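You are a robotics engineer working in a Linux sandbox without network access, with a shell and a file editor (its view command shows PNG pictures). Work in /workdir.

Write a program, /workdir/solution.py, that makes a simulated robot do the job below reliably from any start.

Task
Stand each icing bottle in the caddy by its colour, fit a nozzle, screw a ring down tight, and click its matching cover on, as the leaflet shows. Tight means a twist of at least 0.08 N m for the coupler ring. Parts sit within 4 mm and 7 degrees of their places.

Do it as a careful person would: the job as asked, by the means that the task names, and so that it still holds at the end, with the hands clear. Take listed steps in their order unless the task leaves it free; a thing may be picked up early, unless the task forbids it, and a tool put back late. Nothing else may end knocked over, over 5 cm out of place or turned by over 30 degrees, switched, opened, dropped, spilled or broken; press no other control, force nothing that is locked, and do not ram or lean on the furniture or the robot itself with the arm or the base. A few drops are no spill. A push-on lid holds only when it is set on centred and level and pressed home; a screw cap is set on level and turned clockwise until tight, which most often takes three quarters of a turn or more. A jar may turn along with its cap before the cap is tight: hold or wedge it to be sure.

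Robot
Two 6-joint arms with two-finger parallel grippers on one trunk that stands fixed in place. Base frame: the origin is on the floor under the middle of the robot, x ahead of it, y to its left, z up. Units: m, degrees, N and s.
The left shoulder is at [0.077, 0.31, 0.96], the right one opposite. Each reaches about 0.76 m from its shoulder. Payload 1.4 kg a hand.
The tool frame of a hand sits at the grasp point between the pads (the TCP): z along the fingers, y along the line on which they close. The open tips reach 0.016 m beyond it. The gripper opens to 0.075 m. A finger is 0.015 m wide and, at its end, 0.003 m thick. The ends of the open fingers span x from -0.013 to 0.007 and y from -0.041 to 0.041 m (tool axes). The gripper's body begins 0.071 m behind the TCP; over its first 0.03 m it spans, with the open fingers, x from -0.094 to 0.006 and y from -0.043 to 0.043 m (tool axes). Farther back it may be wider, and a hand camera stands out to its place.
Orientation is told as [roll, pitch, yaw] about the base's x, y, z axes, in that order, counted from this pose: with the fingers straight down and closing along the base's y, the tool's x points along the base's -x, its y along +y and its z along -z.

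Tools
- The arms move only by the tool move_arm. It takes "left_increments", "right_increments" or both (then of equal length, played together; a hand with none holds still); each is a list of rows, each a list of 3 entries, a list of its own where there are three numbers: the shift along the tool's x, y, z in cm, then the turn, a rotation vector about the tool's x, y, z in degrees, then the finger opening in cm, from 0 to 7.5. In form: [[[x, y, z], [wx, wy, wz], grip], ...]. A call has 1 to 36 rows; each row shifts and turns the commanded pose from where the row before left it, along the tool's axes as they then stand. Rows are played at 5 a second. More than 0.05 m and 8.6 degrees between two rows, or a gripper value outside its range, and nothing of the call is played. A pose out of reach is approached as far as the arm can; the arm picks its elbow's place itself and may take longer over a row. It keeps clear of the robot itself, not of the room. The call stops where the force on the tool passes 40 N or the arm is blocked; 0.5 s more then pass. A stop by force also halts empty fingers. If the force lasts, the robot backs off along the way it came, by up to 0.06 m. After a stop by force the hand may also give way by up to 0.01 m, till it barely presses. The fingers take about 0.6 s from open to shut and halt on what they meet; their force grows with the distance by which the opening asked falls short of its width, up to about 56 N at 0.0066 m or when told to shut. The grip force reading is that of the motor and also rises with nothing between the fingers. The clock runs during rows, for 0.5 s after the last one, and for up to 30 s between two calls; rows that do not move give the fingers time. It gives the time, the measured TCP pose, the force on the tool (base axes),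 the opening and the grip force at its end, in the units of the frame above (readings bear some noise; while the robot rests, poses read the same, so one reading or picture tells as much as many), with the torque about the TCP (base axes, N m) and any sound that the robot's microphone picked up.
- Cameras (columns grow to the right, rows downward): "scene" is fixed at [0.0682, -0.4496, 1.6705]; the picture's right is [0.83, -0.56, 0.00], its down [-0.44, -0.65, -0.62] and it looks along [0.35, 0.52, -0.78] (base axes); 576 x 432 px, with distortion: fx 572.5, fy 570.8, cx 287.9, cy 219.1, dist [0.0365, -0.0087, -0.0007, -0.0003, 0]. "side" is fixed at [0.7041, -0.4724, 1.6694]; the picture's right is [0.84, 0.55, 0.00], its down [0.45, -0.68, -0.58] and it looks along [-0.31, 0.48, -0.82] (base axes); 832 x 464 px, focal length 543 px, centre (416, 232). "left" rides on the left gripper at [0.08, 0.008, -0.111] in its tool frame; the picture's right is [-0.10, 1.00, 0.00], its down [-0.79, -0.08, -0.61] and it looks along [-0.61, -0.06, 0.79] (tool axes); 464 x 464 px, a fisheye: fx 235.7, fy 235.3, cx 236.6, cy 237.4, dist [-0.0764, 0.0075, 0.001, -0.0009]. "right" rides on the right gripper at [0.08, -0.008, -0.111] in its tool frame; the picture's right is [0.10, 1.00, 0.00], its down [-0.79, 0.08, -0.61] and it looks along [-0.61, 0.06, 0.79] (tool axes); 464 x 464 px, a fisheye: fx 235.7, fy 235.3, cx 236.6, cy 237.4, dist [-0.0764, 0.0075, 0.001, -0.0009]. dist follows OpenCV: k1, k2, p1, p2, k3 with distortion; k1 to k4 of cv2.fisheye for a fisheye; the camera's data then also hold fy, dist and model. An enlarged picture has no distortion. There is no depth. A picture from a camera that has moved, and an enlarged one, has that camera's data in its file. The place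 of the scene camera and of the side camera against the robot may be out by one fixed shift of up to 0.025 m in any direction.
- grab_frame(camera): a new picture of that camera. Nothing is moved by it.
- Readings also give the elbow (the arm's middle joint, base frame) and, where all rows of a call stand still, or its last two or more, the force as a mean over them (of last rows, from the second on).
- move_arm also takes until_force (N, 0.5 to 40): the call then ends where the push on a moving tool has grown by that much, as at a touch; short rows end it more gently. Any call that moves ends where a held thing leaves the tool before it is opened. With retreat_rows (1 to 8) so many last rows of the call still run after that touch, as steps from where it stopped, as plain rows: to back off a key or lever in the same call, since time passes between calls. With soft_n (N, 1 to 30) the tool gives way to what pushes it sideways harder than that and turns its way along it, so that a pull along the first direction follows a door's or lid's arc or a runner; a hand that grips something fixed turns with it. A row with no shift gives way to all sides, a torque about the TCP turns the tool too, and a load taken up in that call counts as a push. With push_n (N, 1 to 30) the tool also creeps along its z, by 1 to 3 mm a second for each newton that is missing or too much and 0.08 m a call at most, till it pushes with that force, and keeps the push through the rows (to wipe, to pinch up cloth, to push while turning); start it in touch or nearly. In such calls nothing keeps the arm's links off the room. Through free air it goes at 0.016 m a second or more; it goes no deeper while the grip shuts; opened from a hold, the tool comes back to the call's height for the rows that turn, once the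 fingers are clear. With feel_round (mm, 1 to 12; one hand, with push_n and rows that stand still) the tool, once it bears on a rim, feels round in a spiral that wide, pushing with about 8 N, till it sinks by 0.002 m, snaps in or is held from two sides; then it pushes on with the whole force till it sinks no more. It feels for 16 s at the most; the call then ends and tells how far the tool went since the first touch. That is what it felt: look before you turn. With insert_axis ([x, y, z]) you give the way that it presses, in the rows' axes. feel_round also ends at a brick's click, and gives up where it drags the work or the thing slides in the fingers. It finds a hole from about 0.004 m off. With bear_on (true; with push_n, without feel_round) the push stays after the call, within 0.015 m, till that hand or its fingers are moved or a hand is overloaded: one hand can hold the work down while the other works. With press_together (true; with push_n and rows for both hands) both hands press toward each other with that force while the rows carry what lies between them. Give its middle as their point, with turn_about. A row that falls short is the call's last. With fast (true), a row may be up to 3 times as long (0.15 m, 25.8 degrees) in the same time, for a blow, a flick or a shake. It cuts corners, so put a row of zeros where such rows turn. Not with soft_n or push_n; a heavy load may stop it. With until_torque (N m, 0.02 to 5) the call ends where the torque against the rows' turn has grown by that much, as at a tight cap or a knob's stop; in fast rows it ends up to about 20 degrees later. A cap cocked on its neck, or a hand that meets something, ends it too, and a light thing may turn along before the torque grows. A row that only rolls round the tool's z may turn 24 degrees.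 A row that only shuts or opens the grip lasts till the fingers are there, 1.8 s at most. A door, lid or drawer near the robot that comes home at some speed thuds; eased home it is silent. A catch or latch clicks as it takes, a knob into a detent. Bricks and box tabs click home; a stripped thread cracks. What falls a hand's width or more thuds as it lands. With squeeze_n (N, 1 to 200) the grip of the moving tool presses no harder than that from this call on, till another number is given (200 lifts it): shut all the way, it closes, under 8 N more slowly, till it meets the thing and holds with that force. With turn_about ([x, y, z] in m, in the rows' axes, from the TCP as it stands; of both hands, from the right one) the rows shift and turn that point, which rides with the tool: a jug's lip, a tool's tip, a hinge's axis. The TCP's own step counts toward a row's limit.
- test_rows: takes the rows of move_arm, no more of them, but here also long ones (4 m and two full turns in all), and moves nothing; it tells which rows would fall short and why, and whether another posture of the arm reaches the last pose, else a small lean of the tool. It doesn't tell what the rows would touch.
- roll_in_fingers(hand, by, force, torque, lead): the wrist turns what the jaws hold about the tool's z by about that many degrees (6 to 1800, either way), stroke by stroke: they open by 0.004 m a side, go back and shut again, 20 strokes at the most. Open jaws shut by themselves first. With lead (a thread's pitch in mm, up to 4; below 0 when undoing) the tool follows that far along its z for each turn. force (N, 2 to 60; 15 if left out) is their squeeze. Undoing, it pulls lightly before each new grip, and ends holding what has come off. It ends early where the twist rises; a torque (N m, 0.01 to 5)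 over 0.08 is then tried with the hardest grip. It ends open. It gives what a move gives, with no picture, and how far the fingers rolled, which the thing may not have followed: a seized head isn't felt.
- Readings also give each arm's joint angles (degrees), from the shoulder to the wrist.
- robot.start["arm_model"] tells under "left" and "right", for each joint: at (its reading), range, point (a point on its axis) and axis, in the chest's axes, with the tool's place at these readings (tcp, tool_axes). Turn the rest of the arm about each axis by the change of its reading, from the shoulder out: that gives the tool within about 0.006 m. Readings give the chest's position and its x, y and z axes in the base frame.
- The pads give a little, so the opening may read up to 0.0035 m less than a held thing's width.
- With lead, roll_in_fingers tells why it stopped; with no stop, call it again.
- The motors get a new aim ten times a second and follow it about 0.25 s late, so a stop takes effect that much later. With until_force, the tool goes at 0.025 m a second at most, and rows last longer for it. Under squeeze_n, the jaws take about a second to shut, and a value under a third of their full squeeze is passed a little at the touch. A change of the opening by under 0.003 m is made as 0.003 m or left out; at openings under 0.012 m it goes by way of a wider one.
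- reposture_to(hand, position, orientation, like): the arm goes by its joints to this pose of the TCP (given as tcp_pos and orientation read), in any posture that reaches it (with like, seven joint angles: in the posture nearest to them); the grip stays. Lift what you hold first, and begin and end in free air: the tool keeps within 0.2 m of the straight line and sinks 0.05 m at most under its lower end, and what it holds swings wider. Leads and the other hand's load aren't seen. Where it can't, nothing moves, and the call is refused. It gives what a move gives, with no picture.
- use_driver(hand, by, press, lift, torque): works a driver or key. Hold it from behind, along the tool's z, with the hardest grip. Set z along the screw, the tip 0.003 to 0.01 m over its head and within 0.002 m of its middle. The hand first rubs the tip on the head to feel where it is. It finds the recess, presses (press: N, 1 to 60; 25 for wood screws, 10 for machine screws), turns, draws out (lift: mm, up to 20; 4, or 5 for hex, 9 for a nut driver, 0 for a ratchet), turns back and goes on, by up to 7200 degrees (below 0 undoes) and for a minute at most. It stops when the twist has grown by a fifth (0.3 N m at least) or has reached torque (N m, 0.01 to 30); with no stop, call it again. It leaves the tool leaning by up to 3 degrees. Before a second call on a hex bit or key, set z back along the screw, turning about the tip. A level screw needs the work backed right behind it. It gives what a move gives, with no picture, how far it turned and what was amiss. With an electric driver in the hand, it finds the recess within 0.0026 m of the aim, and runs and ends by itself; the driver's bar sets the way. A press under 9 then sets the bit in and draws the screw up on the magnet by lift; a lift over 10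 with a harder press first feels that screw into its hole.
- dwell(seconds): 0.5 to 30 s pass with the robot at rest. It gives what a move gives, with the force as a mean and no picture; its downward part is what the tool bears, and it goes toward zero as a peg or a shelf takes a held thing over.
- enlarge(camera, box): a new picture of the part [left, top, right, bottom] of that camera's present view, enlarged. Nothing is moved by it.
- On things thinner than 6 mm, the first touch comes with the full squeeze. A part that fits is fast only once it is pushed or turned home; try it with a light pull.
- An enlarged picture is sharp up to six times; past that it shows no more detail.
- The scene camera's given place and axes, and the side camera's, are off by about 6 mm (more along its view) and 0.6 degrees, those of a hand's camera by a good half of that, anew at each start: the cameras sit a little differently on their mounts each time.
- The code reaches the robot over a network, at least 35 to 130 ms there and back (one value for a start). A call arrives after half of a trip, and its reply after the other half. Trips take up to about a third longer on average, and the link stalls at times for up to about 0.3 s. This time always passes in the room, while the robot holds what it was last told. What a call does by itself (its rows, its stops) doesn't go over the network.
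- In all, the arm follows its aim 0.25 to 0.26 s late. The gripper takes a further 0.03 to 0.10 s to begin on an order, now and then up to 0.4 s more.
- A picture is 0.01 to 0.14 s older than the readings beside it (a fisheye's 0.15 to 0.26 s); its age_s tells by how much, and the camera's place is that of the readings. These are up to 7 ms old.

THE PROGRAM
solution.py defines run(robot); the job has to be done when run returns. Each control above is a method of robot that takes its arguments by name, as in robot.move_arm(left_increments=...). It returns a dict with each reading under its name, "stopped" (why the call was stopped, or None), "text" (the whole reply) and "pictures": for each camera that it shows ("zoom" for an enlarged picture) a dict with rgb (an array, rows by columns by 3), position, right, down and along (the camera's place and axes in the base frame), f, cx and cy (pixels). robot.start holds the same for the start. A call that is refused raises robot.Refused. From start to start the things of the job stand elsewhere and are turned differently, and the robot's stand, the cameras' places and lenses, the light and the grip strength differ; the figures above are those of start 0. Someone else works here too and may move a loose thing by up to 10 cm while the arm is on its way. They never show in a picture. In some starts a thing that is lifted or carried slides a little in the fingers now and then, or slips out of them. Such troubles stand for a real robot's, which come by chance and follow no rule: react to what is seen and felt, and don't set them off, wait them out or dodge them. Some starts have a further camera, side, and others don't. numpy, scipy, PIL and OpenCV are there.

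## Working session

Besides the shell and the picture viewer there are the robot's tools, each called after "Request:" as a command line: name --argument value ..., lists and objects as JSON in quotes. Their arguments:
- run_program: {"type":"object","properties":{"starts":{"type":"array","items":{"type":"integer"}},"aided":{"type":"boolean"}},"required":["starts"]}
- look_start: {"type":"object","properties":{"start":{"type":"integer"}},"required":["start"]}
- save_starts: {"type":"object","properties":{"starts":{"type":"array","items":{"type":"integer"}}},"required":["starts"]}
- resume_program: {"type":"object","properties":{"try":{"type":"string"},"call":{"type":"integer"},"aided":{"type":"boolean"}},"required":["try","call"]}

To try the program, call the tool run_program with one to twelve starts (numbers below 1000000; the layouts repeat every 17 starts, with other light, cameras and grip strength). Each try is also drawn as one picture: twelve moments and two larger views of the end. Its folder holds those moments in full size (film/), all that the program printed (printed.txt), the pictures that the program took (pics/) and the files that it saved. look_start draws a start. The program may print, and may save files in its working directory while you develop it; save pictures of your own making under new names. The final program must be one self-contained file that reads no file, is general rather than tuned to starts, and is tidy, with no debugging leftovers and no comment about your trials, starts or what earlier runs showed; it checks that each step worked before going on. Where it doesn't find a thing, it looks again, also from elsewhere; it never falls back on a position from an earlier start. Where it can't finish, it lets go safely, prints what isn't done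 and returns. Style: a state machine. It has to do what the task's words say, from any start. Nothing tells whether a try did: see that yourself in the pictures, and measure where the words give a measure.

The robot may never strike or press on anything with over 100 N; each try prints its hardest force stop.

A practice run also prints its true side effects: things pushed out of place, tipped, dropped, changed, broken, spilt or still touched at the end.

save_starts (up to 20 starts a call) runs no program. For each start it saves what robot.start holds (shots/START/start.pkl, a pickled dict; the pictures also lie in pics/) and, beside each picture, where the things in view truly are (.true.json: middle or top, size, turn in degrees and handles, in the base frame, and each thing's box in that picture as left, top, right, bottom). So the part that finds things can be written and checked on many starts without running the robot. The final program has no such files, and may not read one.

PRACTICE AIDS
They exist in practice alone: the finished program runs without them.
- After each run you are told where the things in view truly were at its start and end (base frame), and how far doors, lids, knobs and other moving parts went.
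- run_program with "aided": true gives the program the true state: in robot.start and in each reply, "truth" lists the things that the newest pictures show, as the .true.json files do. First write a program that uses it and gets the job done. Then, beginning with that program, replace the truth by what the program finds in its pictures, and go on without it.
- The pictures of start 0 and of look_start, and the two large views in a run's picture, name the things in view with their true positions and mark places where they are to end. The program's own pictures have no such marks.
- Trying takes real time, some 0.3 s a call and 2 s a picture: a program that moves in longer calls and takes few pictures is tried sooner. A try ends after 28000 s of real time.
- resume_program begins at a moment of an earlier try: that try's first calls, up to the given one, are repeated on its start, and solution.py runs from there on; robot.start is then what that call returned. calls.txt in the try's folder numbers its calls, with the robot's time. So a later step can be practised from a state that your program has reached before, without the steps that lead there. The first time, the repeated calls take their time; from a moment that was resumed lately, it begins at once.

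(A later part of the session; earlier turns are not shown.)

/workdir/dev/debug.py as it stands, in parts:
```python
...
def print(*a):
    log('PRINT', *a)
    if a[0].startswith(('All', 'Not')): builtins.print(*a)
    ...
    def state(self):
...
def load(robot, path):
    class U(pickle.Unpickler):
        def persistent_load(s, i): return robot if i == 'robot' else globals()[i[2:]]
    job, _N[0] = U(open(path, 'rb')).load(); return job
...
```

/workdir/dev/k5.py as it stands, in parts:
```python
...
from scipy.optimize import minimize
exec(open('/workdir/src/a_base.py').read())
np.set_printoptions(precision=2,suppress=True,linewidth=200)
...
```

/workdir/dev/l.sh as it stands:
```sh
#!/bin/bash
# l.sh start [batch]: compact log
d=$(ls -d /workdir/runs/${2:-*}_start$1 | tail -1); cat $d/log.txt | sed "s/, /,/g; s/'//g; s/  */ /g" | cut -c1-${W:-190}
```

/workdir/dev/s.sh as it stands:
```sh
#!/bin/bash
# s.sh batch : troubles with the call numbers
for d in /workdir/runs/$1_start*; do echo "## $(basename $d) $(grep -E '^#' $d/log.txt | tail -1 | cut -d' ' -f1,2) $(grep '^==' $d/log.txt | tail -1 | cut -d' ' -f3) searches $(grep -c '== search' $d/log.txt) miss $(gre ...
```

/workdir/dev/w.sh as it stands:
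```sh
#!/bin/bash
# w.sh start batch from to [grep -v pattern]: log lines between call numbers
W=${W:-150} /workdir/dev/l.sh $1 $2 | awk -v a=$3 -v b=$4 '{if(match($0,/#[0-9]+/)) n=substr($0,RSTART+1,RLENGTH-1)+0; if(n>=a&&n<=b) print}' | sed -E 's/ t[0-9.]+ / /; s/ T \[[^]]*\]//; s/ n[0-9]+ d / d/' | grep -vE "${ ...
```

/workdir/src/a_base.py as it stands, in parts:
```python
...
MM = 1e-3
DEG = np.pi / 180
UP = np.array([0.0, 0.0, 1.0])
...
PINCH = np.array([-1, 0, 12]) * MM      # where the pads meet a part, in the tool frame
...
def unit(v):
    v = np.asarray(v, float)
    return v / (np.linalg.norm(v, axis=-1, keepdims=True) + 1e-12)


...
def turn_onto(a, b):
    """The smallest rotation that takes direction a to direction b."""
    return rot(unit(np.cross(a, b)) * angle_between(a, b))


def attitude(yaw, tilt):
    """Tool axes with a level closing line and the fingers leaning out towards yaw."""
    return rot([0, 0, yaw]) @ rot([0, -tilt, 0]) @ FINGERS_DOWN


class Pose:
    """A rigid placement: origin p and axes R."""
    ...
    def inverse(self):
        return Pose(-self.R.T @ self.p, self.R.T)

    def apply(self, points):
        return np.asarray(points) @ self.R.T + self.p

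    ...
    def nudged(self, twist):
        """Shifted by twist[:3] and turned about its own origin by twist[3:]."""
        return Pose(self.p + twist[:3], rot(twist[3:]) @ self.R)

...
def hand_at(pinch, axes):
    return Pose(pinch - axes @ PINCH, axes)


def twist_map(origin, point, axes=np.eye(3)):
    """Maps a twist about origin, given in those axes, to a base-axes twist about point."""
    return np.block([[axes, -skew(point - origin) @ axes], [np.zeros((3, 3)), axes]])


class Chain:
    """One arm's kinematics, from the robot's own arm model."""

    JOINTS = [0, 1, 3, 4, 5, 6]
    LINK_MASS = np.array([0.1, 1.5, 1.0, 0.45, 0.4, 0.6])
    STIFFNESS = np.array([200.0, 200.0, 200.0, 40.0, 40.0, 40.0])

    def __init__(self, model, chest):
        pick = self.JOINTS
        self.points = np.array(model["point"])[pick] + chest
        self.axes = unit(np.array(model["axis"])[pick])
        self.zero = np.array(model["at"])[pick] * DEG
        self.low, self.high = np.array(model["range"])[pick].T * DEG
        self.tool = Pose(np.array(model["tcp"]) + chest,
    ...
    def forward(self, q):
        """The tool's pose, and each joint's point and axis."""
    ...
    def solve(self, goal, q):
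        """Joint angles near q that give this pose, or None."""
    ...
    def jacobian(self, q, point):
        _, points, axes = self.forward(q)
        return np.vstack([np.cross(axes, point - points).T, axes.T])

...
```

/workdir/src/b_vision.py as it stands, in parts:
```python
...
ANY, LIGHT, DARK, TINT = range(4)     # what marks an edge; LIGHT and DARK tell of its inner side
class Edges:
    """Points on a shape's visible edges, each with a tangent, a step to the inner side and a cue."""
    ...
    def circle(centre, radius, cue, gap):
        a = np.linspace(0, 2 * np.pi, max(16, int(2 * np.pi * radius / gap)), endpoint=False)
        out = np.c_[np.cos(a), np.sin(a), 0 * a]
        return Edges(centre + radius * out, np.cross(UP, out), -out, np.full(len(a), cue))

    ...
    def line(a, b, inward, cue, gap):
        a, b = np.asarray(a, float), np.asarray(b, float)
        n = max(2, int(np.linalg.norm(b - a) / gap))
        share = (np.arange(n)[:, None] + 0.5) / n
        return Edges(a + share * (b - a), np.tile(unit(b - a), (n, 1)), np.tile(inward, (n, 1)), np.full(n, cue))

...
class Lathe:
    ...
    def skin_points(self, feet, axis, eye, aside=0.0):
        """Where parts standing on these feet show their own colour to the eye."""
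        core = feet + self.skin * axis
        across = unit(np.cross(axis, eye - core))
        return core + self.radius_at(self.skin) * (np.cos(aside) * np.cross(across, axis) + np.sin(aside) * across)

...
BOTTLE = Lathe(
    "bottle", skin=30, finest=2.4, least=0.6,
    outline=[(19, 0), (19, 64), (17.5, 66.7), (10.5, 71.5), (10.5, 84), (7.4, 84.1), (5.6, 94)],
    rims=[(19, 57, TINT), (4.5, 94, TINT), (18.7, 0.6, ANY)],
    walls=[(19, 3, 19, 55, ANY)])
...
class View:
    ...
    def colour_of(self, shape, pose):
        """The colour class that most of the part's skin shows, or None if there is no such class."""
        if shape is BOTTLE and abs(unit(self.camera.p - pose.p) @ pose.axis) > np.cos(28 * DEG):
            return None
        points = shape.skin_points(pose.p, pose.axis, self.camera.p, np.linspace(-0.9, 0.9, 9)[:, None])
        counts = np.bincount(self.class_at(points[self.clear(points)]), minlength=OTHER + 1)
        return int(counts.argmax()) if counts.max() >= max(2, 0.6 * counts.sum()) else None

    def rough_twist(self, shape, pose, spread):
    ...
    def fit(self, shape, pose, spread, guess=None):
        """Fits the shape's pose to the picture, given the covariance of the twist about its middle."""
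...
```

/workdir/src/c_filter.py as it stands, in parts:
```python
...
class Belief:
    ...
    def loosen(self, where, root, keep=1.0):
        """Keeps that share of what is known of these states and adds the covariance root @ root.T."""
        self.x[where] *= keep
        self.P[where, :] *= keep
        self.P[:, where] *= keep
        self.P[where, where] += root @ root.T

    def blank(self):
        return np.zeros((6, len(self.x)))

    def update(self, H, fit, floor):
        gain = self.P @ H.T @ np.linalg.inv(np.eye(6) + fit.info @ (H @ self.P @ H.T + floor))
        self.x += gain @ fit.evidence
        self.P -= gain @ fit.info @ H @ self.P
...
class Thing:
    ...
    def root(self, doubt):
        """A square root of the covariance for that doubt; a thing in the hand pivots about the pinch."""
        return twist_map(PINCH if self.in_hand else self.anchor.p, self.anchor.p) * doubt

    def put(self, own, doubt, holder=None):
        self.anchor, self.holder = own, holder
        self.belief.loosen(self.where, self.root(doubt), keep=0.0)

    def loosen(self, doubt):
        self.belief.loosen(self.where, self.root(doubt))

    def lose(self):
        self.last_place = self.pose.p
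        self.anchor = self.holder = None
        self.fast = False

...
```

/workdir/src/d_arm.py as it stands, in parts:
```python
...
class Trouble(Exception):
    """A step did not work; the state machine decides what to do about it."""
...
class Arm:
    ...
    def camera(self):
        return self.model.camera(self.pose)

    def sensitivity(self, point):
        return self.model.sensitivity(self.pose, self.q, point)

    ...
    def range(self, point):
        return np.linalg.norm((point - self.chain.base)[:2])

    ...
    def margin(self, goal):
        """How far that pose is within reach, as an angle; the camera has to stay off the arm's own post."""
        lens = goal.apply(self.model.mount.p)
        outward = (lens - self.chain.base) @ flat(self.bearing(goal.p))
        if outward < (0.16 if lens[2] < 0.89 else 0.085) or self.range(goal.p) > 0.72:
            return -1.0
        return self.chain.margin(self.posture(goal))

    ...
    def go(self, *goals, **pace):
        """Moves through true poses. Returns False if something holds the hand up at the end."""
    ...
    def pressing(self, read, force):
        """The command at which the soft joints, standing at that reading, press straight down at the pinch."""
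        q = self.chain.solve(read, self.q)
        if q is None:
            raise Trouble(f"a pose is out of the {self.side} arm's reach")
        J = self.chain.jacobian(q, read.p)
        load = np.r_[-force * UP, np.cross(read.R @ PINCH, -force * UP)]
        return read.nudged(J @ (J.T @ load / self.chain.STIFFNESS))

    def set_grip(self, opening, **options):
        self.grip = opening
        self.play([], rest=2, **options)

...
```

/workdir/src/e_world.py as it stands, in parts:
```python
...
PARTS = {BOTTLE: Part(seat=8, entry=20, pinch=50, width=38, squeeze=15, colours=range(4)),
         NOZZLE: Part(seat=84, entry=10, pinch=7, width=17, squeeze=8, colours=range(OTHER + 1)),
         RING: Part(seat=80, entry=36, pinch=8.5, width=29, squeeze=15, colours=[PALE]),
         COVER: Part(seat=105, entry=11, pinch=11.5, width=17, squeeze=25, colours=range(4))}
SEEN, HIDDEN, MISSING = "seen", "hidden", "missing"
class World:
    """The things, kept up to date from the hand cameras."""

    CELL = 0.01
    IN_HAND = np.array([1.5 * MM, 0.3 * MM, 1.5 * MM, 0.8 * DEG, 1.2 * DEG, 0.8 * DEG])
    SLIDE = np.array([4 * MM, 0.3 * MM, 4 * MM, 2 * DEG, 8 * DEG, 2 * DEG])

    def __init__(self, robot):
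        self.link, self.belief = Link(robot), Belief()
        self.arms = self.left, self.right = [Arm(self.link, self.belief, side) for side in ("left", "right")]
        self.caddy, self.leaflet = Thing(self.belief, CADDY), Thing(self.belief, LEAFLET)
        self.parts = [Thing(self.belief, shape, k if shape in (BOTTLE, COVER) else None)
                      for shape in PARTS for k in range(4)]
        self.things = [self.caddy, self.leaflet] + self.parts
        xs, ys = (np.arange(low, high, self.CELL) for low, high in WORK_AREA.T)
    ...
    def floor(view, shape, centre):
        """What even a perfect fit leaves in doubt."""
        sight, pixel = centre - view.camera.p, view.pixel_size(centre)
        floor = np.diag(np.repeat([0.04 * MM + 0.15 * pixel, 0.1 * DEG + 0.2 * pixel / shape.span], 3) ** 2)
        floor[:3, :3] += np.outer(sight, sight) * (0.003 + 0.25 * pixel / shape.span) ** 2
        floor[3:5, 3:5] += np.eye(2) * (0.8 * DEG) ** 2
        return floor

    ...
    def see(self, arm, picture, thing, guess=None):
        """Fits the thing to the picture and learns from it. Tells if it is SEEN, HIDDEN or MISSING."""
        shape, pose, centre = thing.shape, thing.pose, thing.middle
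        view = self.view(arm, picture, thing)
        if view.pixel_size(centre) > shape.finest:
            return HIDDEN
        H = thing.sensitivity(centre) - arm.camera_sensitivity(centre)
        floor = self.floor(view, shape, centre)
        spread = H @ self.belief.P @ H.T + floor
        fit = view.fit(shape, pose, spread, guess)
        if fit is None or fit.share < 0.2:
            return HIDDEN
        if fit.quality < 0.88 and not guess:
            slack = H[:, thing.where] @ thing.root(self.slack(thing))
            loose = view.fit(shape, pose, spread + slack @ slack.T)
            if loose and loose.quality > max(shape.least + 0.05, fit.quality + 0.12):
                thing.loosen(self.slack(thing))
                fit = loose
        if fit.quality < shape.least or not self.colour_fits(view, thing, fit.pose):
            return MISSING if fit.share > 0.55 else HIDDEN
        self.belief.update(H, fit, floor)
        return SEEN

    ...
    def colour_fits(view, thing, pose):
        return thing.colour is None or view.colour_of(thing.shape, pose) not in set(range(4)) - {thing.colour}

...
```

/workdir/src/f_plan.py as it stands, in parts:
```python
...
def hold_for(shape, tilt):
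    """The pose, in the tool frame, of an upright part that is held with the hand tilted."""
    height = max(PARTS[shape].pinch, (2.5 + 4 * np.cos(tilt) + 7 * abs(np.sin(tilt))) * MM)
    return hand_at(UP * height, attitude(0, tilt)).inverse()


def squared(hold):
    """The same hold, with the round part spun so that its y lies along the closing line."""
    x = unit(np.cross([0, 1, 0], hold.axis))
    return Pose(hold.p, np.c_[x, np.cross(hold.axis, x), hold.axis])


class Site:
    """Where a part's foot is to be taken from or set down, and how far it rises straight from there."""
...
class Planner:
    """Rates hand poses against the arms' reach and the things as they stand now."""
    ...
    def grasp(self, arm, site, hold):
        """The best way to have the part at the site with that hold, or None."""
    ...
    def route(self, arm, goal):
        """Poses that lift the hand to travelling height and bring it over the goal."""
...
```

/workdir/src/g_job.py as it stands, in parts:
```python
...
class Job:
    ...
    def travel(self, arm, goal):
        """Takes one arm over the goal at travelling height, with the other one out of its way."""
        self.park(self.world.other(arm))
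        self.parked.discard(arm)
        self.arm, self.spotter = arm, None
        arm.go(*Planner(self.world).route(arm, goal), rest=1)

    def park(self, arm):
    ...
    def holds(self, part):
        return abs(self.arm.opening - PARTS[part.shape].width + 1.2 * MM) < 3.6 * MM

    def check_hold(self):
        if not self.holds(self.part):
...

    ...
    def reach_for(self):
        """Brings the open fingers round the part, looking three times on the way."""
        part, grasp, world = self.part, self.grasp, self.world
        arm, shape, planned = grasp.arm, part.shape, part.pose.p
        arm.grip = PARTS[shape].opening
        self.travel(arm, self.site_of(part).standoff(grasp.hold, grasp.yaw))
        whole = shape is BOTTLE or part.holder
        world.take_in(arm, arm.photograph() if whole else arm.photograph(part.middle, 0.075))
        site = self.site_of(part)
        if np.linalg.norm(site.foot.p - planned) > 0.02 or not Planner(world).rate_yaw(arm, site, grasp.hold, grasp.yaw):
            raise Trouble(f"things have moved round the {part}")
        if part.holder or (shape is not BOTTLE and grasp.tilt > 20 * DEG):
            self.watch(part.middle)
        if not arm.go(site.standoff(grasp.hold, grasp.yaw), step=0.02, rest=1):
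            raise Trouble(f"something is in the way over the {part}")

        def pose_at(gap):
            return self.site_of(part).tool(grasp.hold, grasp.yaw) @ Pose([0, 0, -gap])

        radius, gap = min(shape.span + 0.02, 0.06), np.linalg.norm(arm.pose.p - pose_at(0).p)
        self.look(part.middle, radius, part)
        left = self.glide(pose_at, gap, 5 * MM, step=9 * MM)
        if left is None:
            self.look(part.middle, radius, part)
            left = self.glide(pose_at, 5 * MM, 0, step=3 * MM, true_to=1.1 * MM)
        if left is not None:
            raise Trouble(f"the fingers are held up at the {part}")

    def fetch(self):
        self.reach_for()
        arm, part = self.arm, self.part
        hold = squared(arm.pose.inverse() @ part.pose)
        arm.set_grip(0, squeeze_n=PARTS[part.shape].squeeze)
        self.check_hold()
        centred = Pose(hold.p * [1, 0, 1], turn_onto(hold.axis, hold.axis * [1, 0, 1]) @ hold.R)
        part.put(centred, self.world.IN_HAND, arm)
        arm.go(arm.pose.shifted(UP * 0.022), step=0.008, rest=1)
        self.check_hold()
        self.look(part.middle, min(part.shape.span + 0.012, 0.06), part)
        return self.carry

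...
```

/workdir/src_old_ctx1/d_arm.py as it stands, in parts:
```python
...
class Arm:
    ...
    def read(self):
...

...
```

View /workdir/start0/pics/000_scene.png

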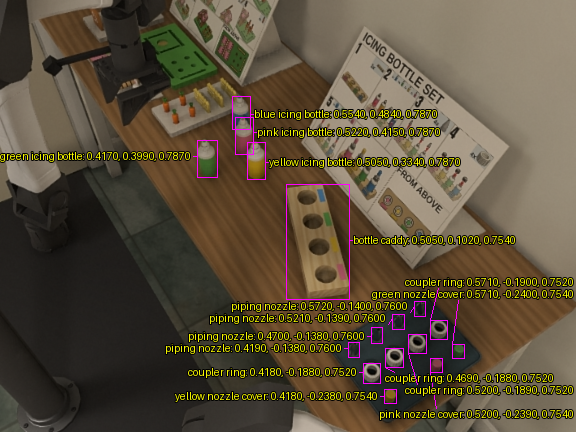

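```bash
cd /workdir && dev/s.sh 020; dev/ins.py 020; ls runs/020_start13; ls runs/020_start13/film; du -sh runs; df -h . | tail -1
```

```text
## 020_start0 #1085 t1585.1 real2085 searches 7 miss 23
   #194  inspect: the nozzle is not seen where it was set down
   #691  lower: the nozzle is held up 10 mm over its place
   #707  lower: the nozzle is held up 8 mm over its place
   #723  lower: the nozzle is held up 9 mm over its place
   #829  screw: the ring is not seen where it should be
   #1085  fetch: the pink cover is not seen where it should be
## 020_start1 #895 t1425.0 real1741 searches 6 miss 6
   #98  search: the left arm stopped: out of reach
   #209  search: the right arm stopped: stopped in row 17 (right hand): the arm was blocked (forearm on the robot's body); the commanded pose is now t
   #319  search: the right arm stopped: stopped in row 21 (right hand): the arm was blocked (forearm on the robot's body); the commanded pose is now t
   #479  lower: the left arm stopped: stopped in row 1 (left hand): the held thing left the tool; the commanded pose is now the measured one
   #895  Not done: bottle of the yellow stack, bottle of the green stack, nozzle of the yellow stack, nozzle of the green stack, ring of the yellow st
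## 020_start13 #555 t759.3 real1026 searches 3 miss 11
   #555  Not done: bottle of the yellow stack, bottle of the green stack, nozzle of the yellow stack, nozzle of the green stack, ring of the yellow st
## 020_start6 #797 t1012.1 real1434 searches 4 miss 17
   #383  screw: a pose is out of the right arm's reach
   #727  fetch: the pink cover is not seen where it should be
   #732  fetch: things have moved round the pink cover
   #769  lower: the pink cover is held up 11 mm over its place
   #786  lower: the pink cover is held up 14 mm over its place
   #797  lower: the pink cover is held up 4 mm over its place
calls.txt
ck
dbg
film
film.png
log.txt
pics
printed.txt
rec.pkl
solution.py
00_0s.png
01_41s.png
02_65s.png
03_101s.png
04_129s.png
05_190s.png
06_239s.png
07_333s.png
08_411s.png
09_563s.png
10_658s.png
11_759s.png
921M	runs
/dev/vda        252G  2.4G   79G   3% /bash: dev/ins.py: Permission denied
```

```bash
cd /workdir && chmod +x dev/*.py dev/*.sh; dev/w.sh 1 020 466 490 'caddy q|bottle q|leaflet' | cut -c1-170; dev/ins.py 020
```

```text
#466 l n13 [420.1,-4.6,908.9] F [-0.2,-0.7,-0.4] o 18.5 6.6 [hardest press of base,trunk or arm so far: 39 N,stops so far: 
 seel#467 nozzle* q0.40/0.54 sh0.74 d[0.6,-0.7,-0.8] 0.7 own [2.5,-0.3,19.0] lean 7.0 ERR[3,8,1] 
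#468 r n5 [247.7,-364.6,940.3] F [3.4,-1.3,1.9] o 75.1 0.0 [hardest press of base,trunk or arm so far: 39 N,stops so far: 2] 
== lower real808 (nozzle,blue) nozzle (left,tilt,14.2,yaw,-40.2,2.0) 
#469 l n5 [422.1,-4.9,862.6] F [3.1,-3.5,-0.7] o 18.5 6.3 [hardest press of base,trunk or arm so far: 39 N,stops so far: 2] 
 seel#470 nozzle* q0.81/0.83 sh0.74 d[-1.4,1.7,2.0] 3.3 own [2.9,-0.2,17.1] lean 1.7 ERR[3,10,2] 
 seel#470 ring q0.96 sh1.00 d[0.1,-1.3,0.2] 0.4 own [415.8,-176.8,744.0] lean 0.1 ERR[7,6,0] 
 seer#471 nozzle q0.53/0.55 sh0.59 d[-3.7,-9.3,2.5] 0.4 own [1.7,-0.6,83.8] lean 0.5 ERR[-1,5,-1] 
#472 l n1 [423.5,-6.5,861.3] F [-7.0,4.6,-0.5] o 18.5 5.8 [hardest press of base,trunk or arm so far: 39 N,stops so far: 
#473 l n1 [425.8,-4.9,857.8] F [-7.6,5.9,-1.0] o 18.5 5.9 [hardest press of base,trunk or arm so far: 39 N,stops so far: 2] 
#474 l n1 [423.4,-3.9,853.4] F [3.1,-3.4,1.7] o 18.5 6.0 [hardest press of base,trunk or arm so far: 39 N,stops so far: 2] l
 seel#475 nozzle* q0.81/0.82 sh0.75 d[-0.2,0.3,0.4] 0.4 own [3.0,-0.1,16.8] lean 0.3 ERR[1,9,2] 
 seel#475 ring q0.90 sh0.62 d[0.2,-1.2,-1.2] 0.2 own [415.7,-176.9,744.0] lean 0.1 ERR[7,6,0] 
 seer#476 nozzle q0.60/0.63 sh0.54 d[-3.0,-6.7,1.9] 0.4 own [1.9,-0.6,83.6] lean 0.5 ERR[-1,4,-1] 
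#477 l n1 [423.8,-5.1,850.7] F [-2.3,0.1,1.3] o 18.5 5.7 [hardest press of base,trunk or arm so far: 39 N,stops so far: 2] 
#478 l n1 [423.9,-5.9,848.2] F [1.0,-0.5,3.4] o 18.5 7.0 [hardest press of base,trunk or arm so far: 39 N,stops so far: 2] la
#479 l n1 [424.5,-6.2,843.2] F [-2.5,2.6,-0.4] o 16.6 6.6 stopped in row 1 (left hand): the held thing left the tool; the 
PRINT lower: the left arm stopped: stopped in row 1 (left hand): the held thing left the tool; the commanded pose is now the measured one
== recover real825 (nozzle,blue) nozzle 
#480 l n1 [424.5,-6.1,843.2] F [-1.6,1.6,0.3] o 16.6 7.0 [hardest press of base,trunk or arm so far: 39 N,stops so far: 2] 
== carry real827 (nozzle,blue) nozzle 
#481 r n4 [249.7,-460.7,960.7] F [-3.5,4.5,-3.6] o 75.1 0.1 [hardest press of base,trunk or arm so far: 39 N,stops so far
#482 l n5 [424.4,-4.6,910.3] F [1.3,-0.4,-1.4] o 16.6 7.2 [hardest press of base,trunk or arm so far: 39 N,stops so far: 2
 seel#483 nozzle* q0.47/0.51 sh0.75 d[-2.4,2.6,-2.6] 5.2 own [5.8,-0.4,18.9] lean 4.9 ERR[0,10,4] 
#484 r n5 [249.1,-364.2,938.4] F [3.6,-1.3,1.4] o 75.1 0.0 [hardest press of base,trunk or arm so far: 39 N,stops so far: 2
== lower real836 (nozzle,blue) nozzle (left,tilt,16.6,yaw,-40.0,2.0) 
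#485 l n5 [425.2,-6.8,865.8] F [-5.0,5.8,-0.8] o 16.6 6.4 [hardest press of base,trunk or arm so far: 39 N,stops so far: 2
 seel#486 nozzle* q0.83/0.88 sh0.76 d[0.4,0.2,-0.2] 3.5 own [6.0,0.1,19.4] lean 2.4 ERR[1,7,3] 
 seel#486 ring q0.92 sh1.00 d[-0.7,-1.2,-2.0] 0.3 own [415.7,-176.9,744.0] lean 0.1 ERR[7,6,0] 
 seer#487 nozzle q0.58/0.58 sh0.91 d[-5.7,-12.2,4.2] 0.5 own [1.9,-0.7,83.6] lean 0.6 ERR[-1,4,-1] 
#488 l n1 [425.7,-6.2,860.4] F [3.6,-3.0,-0.4] o 16.6 6.8 [hardest press of base,trunk or arm so far: 39 N,stops so far: 2] 
#489 l n1 [426.8,-6.5,859.4] F [-3.5,2.3,-1.1] o 16.6 6.9 [hardest press of base,trunk or arm so far: 39 N,stops so far: 2] l
#490 l n1 [427.8,-6.8,858.2] F [3.2,-1.8,0.9] o 16.6 6.4 [hardest press of base,trunk or arm so far: 39 N,stops so far: 2] l
## 020_start0
#58 bott bl l t17 o36.9 rad +2 lat +1 z +0 own .78.83 spot .00h.88 
#99 bott pi l t17 o36.9 rad +1 lat -0 z +2 own .99.99 spot .86.95 
#143 nozz bl l t36 o17.0 rad +1 lat -1 z -1 own .66.66 spot  
#180 nozz pi r t15 o18.9 rad -1 lat -0 z +1 own .57.59 spot .36h.06h inspect: the nozzle is not seen where it was set down
#681 nozz pi r t14 o16.4 rad -1 lat +1 z +1 own .61.77 spot  lower: the nozzle is held up 10 mm over its place
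#697 nozz pi r t15 o16.4 rad -2 lat -1 z +2 own .71.80 spot  lower: the nozzle is held up 8 mm over its place
#713 nozz pi r t15 o16.4 rad -3 lat -0 z +0 own .65.56 spot  lower: the nozzle is held up 9 mm over its place
#758 nozz pi l t14 o18.9 rad +0 lat +0 z +0 own .77.81 spot .15h 
#798 ring bl l t37 o28.5 rad +1 lat +0 z +0 own .82.90.91 spot .68.71.64 
#955 ring pi r t16 o27.9 rad +1 lat +2 z +0 own .87.93.95 spot .78.07.70 
## 020_start1
#348 bott pi l t8 o37.0 rad -1 lat -0 z +1 own .78.85 spot .90.96 
#389 bott bl l t17 o37.0 rad +2 lat +1 z +1 own .83.88 spot .79.77 
#433 nozz pi l t23 o16.6 rad +1 lat +1 z +0 own .75.79 spot  
#469 nozz bl l t14 o18.5 rad -4 lat +0 z +2 own .81.81 spot  lower: the left arm stopped: stopped in row 1 (left hand): t
#485 nozz bl l t17 o16.6 rad -3 lat +1 z +2 own .83.85 spot .50h 
#526 ring pi l t31 o28.1 rad +1 lat -2 z -1 own .91.88.94 spot .85h 
#671 ring bl r t16 o28.5 rad -1 lat +1 z +0 own .85.84.93 spot .82.88.00 
#828 cove pi l t31 o15.9 rad -0 lat +1 z -1 own .66.64 spot .83 
#875 cove bl l t24 o16.3  own .76.77 spot .90.68 
## 020_start13
#49 bott pi l t17 o37.0 rad +2 lat +1 z +1 own .93.95 spot .94.93 
#90 bott bl l t25 o37.0 rad +1 lat -1 z +1 own .91.93 spot .80.82 
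#129 nozz pi r t14 o16.5 rad -1 lat +1 z +0 own .79.71 spot .50.37 
#165 nozz bl r t14 o16.8 rad -1 lat +1 z +1 own .73.76 spot .72.92 
#199 ring pi r t16 o28.4 rad +0 lat +0 z +0 own .86.87.95 spot .00.74.24 
#352 ring bl r t16 o28.4 rad +0 lat +0 z -1 own .76.80.00 spot .79.85.87 
#496 cove pi r t16 o15.8 rad +0 lat +1 z -1 own .75.72 spot .76.65 
#534 cove bl r t16 o15.8  own .85.80 spot .92.92 
## 020_start6
#51 bott pi l t38 o37.0 rad +2 lat -0 z +1 own .70.73 spot .96.97 
#124 bott bl r t32 o37.4 rad +2 lat -1 z +1 own .68.78 spot .96.96 
#170 nozz pi r t42 o18.9 rad +1 lat +0 z +1 own .65.65 spot  
#211 nozz bl r t31 o16.3 rad -1 lat +0 z +2 own .66.67 spot  
#251 ring bl r t31 o28.5 rad +1 lat -0 z +0 own .94.95.94 spot .75 
#482 ring pi l t37 o27.8 rad -1 lat -1 z -1 own .89.88.88 spot .71.59h.84 
#673 cove bl r t31 o16.3  own .65.70 spot .40 
#756 cove pi l t38 o15.9 rad -4 lat +0 z +1 own .60.55 spot  lower: the pink cover is held up 11 mm over its place
#775 cove pi l t39 o15.9 rad -8 lat +0 z +3 own .62.62 spot  lower: the pink cover is held up 14 mm over its place
```

```bash
cd /workdir && grep -nE "^#(9[5-9]|20[3-9]|31[3-9]) " runs/020_start1/log.txt | cut -c1-420 | sed "s/, /,/g"; python3 - <<'E'
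import pickle,numpy as np
np.set_printoptions(precision=3,suppress=True,linewidth=200)
R=pickle.load(open('runs/020_start1/rec.pkl','rb'))
for r in R:
    if r[0] in (98,209,319): print(r[0],r[1],np.degrees(r[2]).round(),r[5])
import glob
s=pickle.load(open(glob.glob('shots/*/start.pkl')[0],'rb'))
print(s['arm_model']['right']['range'],s['arm_model']['right']['point'])
E
```

```text
180:#96 t196.8 l n19  [499.2,165.2,921.8] F [-5.8,1.1,-1.6] T [0.02,0.02,0.07] o 75.1 0.0   lag [0.5,3.5,-0.0]
183:#98 t201.7 l n21  [57.3,72.2,921.0] F [0.2,-4.8,1.1] T [-0.01,0.01,-0.02] o 75.1 0.1  ["left hand out of reach,approached as far as the arm can: row 18 (row 18: the arm would meet the robot's body; short by 0.004 m and 1.0 degrees)"] lag [0.0,0.0,0.0]
186:#99 t202.6 l n1  [57.1,72.2,921.2] F [-0.2,-3.4,0.3] T [-0.02,0.01,-0.03] o 75.1 0.0   lag [-0.2,0.1,0.2]
336:#203 t417.7 r n14  [251.0,-460.1,959.3] F [5.2,-1.8,1.4] T [-0.04,-0.04,-0.06] o 75.1 0.0   lag [1.1,-0.1,-0.6]
337:#204 t420.2 l n9  [466.5,516.1,924.6] F [-5.8,-2.8,-0.7] T [-0.01,0.01,-0.06] o 75.1 0.0   lag [2.0,-3.0,2.6]
339:#206 t423.2 l n8  [249.7,458.8,961.8] F [4.0,2.9,1.7] T [-0.03,-0.07,0.01] o 75.1 0.1   lag [-0.3,-1.2,1.8]
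340:#207 t425.2 r n7  [247.3,-321.3,920.8] F [3.4,-1.9,1.5] T [0.08,0.01,0.07] o 75.1 0.1   lag [-1.5,-0.2,-1.1]
343:#209 t429.9 r n19  [33.1,-138.5,929.8] F [8.0,-8.3,2.4] T [-0.15,-0.03,0.06] o 75.1 0.2 stopped in row 17 (right hand): the arm was blocked (forearm on the robot's body); the commanded pose is now the measured one ["right hand out of reach,approached as far as the arm can: row 16 (row 16: the arm would meet the robot's body; short by 0.015 m and 5.0 degrees)",'the right forearm leant on something,up to 4
493:#313 t639.5 r n9  [252.6,-306.3,923.4] F [3.7,0.7,-0.2] T [0.03,-0.03,-0.02] o 75.1 0.0  ['hardest press of base,trunk or arm so far: 39 N','stops so far: 1'] lag [2.5,-0.1,1.2]
495:#315 t641.9 r n6  [248.4,-460.4,960.7] F [-3.5,2.8,-1.9] T [-0.07,-0.02,-0.06] o 75.1 0.1  ['hardest press of base,trunk or arm so far: 39 N','stops so far: 1'] lag [-1.5,-0.3,0.8]
496:#316 t644.3 l n9  [453.5,531.8,919.3] F [-5.7,-2.2,-0.8] T [-0.04,0.02,-0.01] o 75.1 0.1  ['hardest press of base,trunk or arm so far: 39 N','stops so far: 1'] lag [-2.7,-1.8,-2.7]
497:#318 t647.2 l n8  [251.9,461.1,961.0] F [2.8,0.7,0.9] T [0.05,-0.04,0.06] o 75.1 0.0  ['hardest press of base,trunk or arm so far: 39 N','stops so far: 1'] lag [1.9,1.1,1.0]
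498:#319 t652.1 r n23  [35.0,-116.2,931.6] F [0.7,-0.6,1.0] T [-0.11,-0.04,0.03] o 75.1 0.0 stopped in row 21 (right hand): the arm was blocked (forearm on the robot's body); the commanded pose is now the measured one ["right hand out of reach,approached as far as the arm can: row 20 (row 20: the arm would meet the robot's body; short by 0.019 m and 4.0 degrees)",'the right forearm leant on something,up to 3
98 left [ 92.  -8. 121.  56.  89.   4.] [0.045 0.066 0.938]
209 right [ 98. -15. 127.  70.  90.  -3.] [ 0.041 -0.149  0.942]
319 right [ 96. -15. 125.  66.  89.  -8.] [ 0.044 -0.128  0.943]
[[-148.0, 173.0], [-88.0, 118.0], [0.0, 0.0], [2.0, 175.0], [-88.0, 88.0], [2.0, 178.0], [-118.0, 118.0]] [[0.06, -0.3, -0.0409], [0.075, -0.3133, 0.0], [0.075, -0.3133, 0.0], [0.0867, -0.3237, 0.2635], [0.275, -0.4911, 0.2763], [0.3049, -0.5176, 0.2026], [0.2753, -0.4918, 0.1671]]
```

```bash
cd /workdir && cp -r src /tmp/src_ctx3 && python3 - <<'E'
import sys;sys.path.insert(0,'dev');from r import *
sub('a_base.py','[200.0, 200.0, 200.0, 40.0, 40.0, 40.0]','[240.0, 240.0, 240.0, 21.0, 15.0, 15.0]')
sub('b_vision.py','''        if shape is BOTTLE and abs(unit(self.camera.p - pose.p) @ pose.axis) > np.cos(28 * DEG):
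            return None
        points = shape.skin_points(pose.p, pose.axis, self.camera.p, np.linspace(-0.9, 0.9, 9)[:, None])
''','''        points = shape.skin_points(pose.p, pose.axis, self.camera.p, np.linspace(-0.9, 0.9, 9)[:, None])
        if shape is BOTTLE and unit(self.camera.p - pose.p) @ pose.axis > np.cos(28 * DEG):
            points = pose.apply(Edges.circle(UP * shape.height, 2 * MM, ANY, MM).points)
''')
sub('c_filter.py','''        self.x[where] *= keep
        self.P[where, :] *= keep
        self.P[:, where] *= keep
        self.P[where, where] += root @ root.T
''','''        self.x[where] *= keep
        self.P[where, :] *= np.reshape(keep, (-1, 1))
        self.P[:, where] *= keep
        self.P[where, where] += root @ root.T

    def redefine(self, where, H):
        """Lets these states stand for the errors that H draws from the whole state."""
        change = np.eye(len(self.x))
        change[where] = H
        self.x[where], self.P = 0, change @ self.P @ change.T
''','''        """A square root of the covariance for that doubt; a thing in the hand pivots about the pinch."""
        return twist_map(PINCH if self.in_hand else self.anchor.p, self.anchor.p) * doubt
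''','''        """A square root of the covariance for that doubt; a thing in the hand pivots about the pinch."""
        return twist_map(PINCH, self.anchor.p, self.anchor.R) * doubt if self.in_hand else np.diag(doubt)
''','''    def lose(self):
''','''    def grip(self, arm, doubt):
        """The closing pads centre the thing between them and square it; what else is known of it stays."""
        pose, tool = self.pose, arm.pose
        apart = self.sensitivity(pose.p) - arm.sensitivity(pose.p)
        self.belief.redefine(self.where, twist_map(pose.p, pose.p, tool.R.T) @ apart)
        hold = tool.inverse() @ pose
        self.anchor, self.holder = squared(Pose(hold.p * [1, 0, 1], turn_onto(UP, hold.axis * [1, 0, 1]))), arm
        self.belief.loosen(self.where, self.root(doubt), keep=np.array([1, 0, 1, 0, 1, 0]))

    def lose(self):
''')
sq='''def squared(hold):
    """The same hold, with the round part spun so that its y lies along the closing line."""
    x = unit(np.cross([0, 1, 0], hold.axis))
    return Pose(hold.p, np.c_[x, np.cross(hold.axis, x), hold.axis])


'''
sub('f_plan.py',sq,'','(2.5 + 4 * np.cos(tilt) + 7 * abs(np.sin(tilt)))','(3.5 + 4 * np.cos(tilt) + 6.5 * abs(np.sin(tilt)))')
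sub('a_base.py','def twist_map(',sq+'def twist_map(')
sub('d_arm.py','''        """How far that pose is within reach, as an angle; the camera has to stay off the arm's own post."""
''','''        """How far that pose is within reach, as an angle; the hand has to stay off the robot's posts and trunk."""
''','''        if outward < (0.16 if lens[2] < 0.89 else 0.085) or self.range(goal.p) > 0.72:
''','''        by_trunk = goal.p[0] < 0.17 and self.sign * goal.p[1] < 0.28
        if outward < (0.16 if lens[2] < 0.89 else 0.085) or by_trunk or self.range(goal.p) > 0.72:
''','''        q = self.chain.solve(read, self.q)
        if q is None:
            raise Trouble(f"a pose is out of the {self.side} arm's reach")
        J = self.chain.jacobian(q, read.p)
        load = np.r_[-force * UP, np.cross(read.R @ PINCH, -force * UP)]
        return read.nudged(J @ (J.T @ load / self.chain.STIFFNESS))
''','''        q = self.chain.solve(read, self.q)
        if q is None:
            raise Trouble(f"a pose is out of the {self.side} arm's reach")
        torques = -force * self.chain.jacobian(q, read.apply(PINCH))[2]
        return self.chain.forward(q + torques / self.chain.STIFFNESS)[0]
''')
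sub('e_world.py','''    IN_HAND = np.array([1.5 * MM, 0.3 * MM, 1.5 * MM, 0.8 * DEG, 1.2 * DEG, 0.8 * DEG])
    SLIDE = np.array([4 * MM, 0.3 * MM, 4 * MM, 2 * DEG, 8 * DEG, 2 * DEG])
''','''    IN_HAND = np.array([0.5 * MM, 0.3 * MM, 0.5 * MM, 0.8 * DEG, 1.2 * DEG, 0])
    SLIDE = np.array([0.8 * MM, 0.2 * MM, 3 * MM, 2 * DEG, 8 * DEG, 0])
''','''(0.003 + 0.25 * pixel / shape.span) ** 2''','''((0.8 * MM + 0.4 * pixel) / shape.span) ** 2''',
'''        if fit is None or fit.share < 0.2:
            return HIDDEN
        if fit.quality < 0.88 and not guess:
''','''        if fit is None or fit.share < (0.1 if thing.in_hand else 0.2):
            return HIDDEN
        if fit.quality < 0.88 and fit.share > 0.35 and not guess:
''','''        if fit.quality < shape.least or not self.colour_fits(view, thing, fit.pose):
            return MISSING if fit.share > 0.55 else HIDDEN
''','''        borne_out = fit.quality / shape.least * self.colour_fits(view, thing, fit.pose)
        if borne_out < np.interp(fit.share, [0.2, 0.55], [1.1, 0.85]):
            return MISSING if fit.share > 0.55 and borne_out < 0.7 else HIDDEN
''')
sub('g_job.py','''        self.parked.discard(arm)
        arm.go(*Planner(self.world).route(arm, hand_at(pinch, attitude(yaw, 10 * DEG))), rest=1)
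''','''        self.parked.discard(arm)
        arm.grip = 0.015
        arm.go(*Planner(self.world).route(arm, hand_at(pinch, attitude(yaw, 10 * DEG))), rest=1)
''','''        return abs(self.arm.opening - PARTS[part.shape].width + 1.2 * MM) < 3.6 * MM
''','''        return -3.8 * MM < self.arm.opening - PARTS[part.shape].width < 1.0 * MM
''','''        if part.holder or (shape is not BOTTLE and grasp.tilt > 20 * DEG):
''','''        if shape is not BOTTLE:
''','''        hold = squared(arm.pose.inverse() @ part.pose)
        arm.set_grip(0, squeeze_n=PARTS[part.shape].squeeze)
        self.check_hold()
        centred = Pose(hold.p * [1, 0, 1], turn_onto(hold.axis, hold.axis * [1, 0, 1]) @ hold.R)
        part.put(centred, self.world.IN_HAND, arm)
''','''        arm.set_grip(0, squeeze_n=PARTS[part.shape].squeeze)
        self.check_hold()
        part.grip(arm, self.world.IN_HAND)
''')
E
grep -n "o 1[5-8]\.[0-9] " runs/020_start13/log.txt | head -3 | cut -c1-200; dev/w.sh 13 020 215 262 'see' | cut -c1-200
```

```text
270:#123 t159.0 r n2 {'squeeze_n': 8} [478.5, -291.3, 752.6] F [0.3, 0.1, 2.0] T [-0.03, -0.01, 0.02] o 16.5 9.0   lag [1.0, -0.0, 0.1]
271:#124 t160.4 r n4  [478.6, -291.4, 772.0] F [1.2, 0.6, -3.1] T [-0.01, -0.04, 0.02] o 16.5 9.7   lag [0.1, -0.0, -2.6]
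274:#126 t165.3 r n19  [380.5, 44.7, 913.1] F [-4.9, -5.2, -2.2] T [0.04, 0.0, -0.03] o 16.5 9.6   lag [0.4, 0.4, 1.2]
#215 r n1 [379.3,44.6,858.1] F [1.0,0.3,1.5] o 28.4 13.2 lag [0.2,-0.2,0.9]
#216 r n1 [379.2,44.7,853.4] F [-0.2,0.2,2.2] o 28.4 13.7 lag [0.2,0.0,-0.5]
#217 r n1 [380.0,45.1,850.1] F [-4.8,-5.1,-1.0] o 28.4 13.0 lag [1.0,0.2,-0.7]
#218 r n1 [378.1,45.2,848.0] F [4.1,2.3,1.3] o 28.4 13.0 lag [-0.9,0.5,0.5]
#221 r n1 [379.8,46.7,844.9] F [-4.3,-5.2,-0.3] o 28.4 12.6 lag [0.1,0.9,-0.1]
#222 r n1 [380.3,46.3,845.0] F [-2.4,-3.3,0.3] o 28.4 13.3 lag [0.3,0.6,-0.2]
#223 r n1 [379.2,44.4,842.1] F [0.5,0.7,0.9] o 28.4 13.3 lag [-0.6,-1.1,0.2]
#224 r n1 [379.8,45.3,840.7] F [-2.3,-3.2,3.6] o 28.4 13.3 lag [-0.1,-0.4,2.2]
#225 r n1 [380.4,45.5,835.2] F [-1.8,-0.9,2.4] o 28.7 13.4 lag [0.7,-0.2,0.1]
== release real331 (ring,pink) ring 
#226 r n2 [379.7,45.7,833.6] F [0.9,0.4,1.3] o 43.6 0.1 lag [-0.5,0.2,-1.6]
#227 r n4 [375.9,42.2,855.0] F [3.4,4.0,-1.5] o 43.6 0.0 lag [0.0,1.2,-3.9]
== inspect real333 (ring,pink) ring 
== choose real336 (ring,pink) ring 
== screw real336 (ring,pink) ring 
#230 r n25 [251.1,-460.7,958.6] F [2.2,-1.1,0.4] o 43.6 0.1 lag [1.8,-1.2,-1.4]
#231 l n16 [374.5,46.0,914.4] F [-4.7,3.9,-1.2] o 43.9 0.0 lag [-0.8,-1.8,2.1]
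#233 r n7 [248.2,-314.8,940.7] F [1.6,0.6,-1.0] o 43.6 0.0 lag [-1.7,0.3,0.7]
#234 l n4 [374.0,46.3,861.6] F [-0.4,-0.1,1.1] o 43.9 0.2 lag [-0.7,-0.6,1.5]
#237 l n2 [375.2,46.0,856.0] F [1.0,-0.2,1.6] o 43.9 0.1 lag [-0.3,-0.3,0.9]
#238 l n2 [375.7,46.0,849.2] F [-0.5,0.1,2.2] o 43.9 0.0 lag [-0.5,0.3,0.7]
#239 l n2 [376.2,45.3,841.9] F [0.6,0.8,2.2] o 43.9 0.1 lag [-0.7,0.1,-0.0]
#242 l n1 [376.5,45.2,839.6] F [-2.8,2.4,1.4] o 43.9 0.0 lag [-0.6,0.3,0.1]
#243 l n1 [377.6,44.7,836.9] F [-3.6,2.5,0.4] o 43.9 0.0 lag [0.2,0.0,-0.1]
#244 l n8 [378.0,44.3,834.1] F [3.9,-2.7,-1.3] o 43.9 0.1 lag [0.5,-0.7,-2.5]
#245 l n1 [376.9,44.9,835.1] F [6.5,-4.7,-1.7] o 43.9 0.1 lag [-0.5,0.2,-1.9]
#246 l n2 {squeeze_n: 28} [377.3,45.8,835.9] F [-1.7,1.1,-0.6] o 28.1 24.3 lag [0.1,1.0,-0.1]
#247 l n4 [376.7,46.5,832.8] F [2.0,-2.3,16.1] o 28.1 24.2 lag [4.7,-4.3,9.4]
#248 l n18 [376.6,46.0,831.2] F [2.8,-3.6,15.2] o 28.1 23.8 lag [4.1,-2.6,8.6]
#249 l n2 [377.5,45.5,834.2] F [3.3,-2.7,0.9] o 28.1 25.1 lag [-1.0,1.1,-0.8]
#250 l n2 [377.4,45.1,834.6] F [2.8,-3.2,-0.7] o 40.3 0.2 lag [-1.1,0.7,-0.3]
#251 l n17 [376.3,45.5,836.1] F [5.9,-3.9,-1.9] o 40.3 0.1 lag [-1.1,0.8,-0.1]
#254 l n1 [376.7,45.8,836.2] F [-0.4,1.3,-2.3] o 40.3 0.1 lag [-0.8,0.6,-0.1]
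#255 l n1 [376.7,45.7,836.2] F [2.8,-3.4,-0.7] o 40.3 0.0 lag [-0.9,0.5,-0.1]
#256 l n1 [377.2,45.8,836.3] F [-1.3,1.2,-1.4] o 40.3 0.0 lag [-0.4,0.6,-0.0]
#257 l n2 {squeeze_n: 28} [378.4,46.3,836.2] F [-1.7,0.6,-0.3] o 28.1 24.9 lag [1.0,0.8,-0.1]
#258 l n4 [378.6,46.7,833.3] F [-3.5,1.7,14.3] o 28.1 24.6 lag [5.6,-4.5,9.7]
#259 l n18 [378.5,46.2,831.8] F [1.0,-1.3,14.4] o 28.1 24.6 lag [6.2,-2.1,9.0]
#260 l n2 [378.8,45.0,834.7] F [-1.0,1.5,0.3] o 28.1 24.6 lag [0.5,0.9,-0.6]
#261 l n2 [379.6,45.2,834.9] F [0.1,-1.1,-1.7] o 40.3 0.0 lag [1.3,1.2,-0.4]
#262 l n16 [379.0,45.3,836.6] F [3.0,-1.6,1.1] o 40.3 0.0 lag [1.4,0.2,1.1]
```

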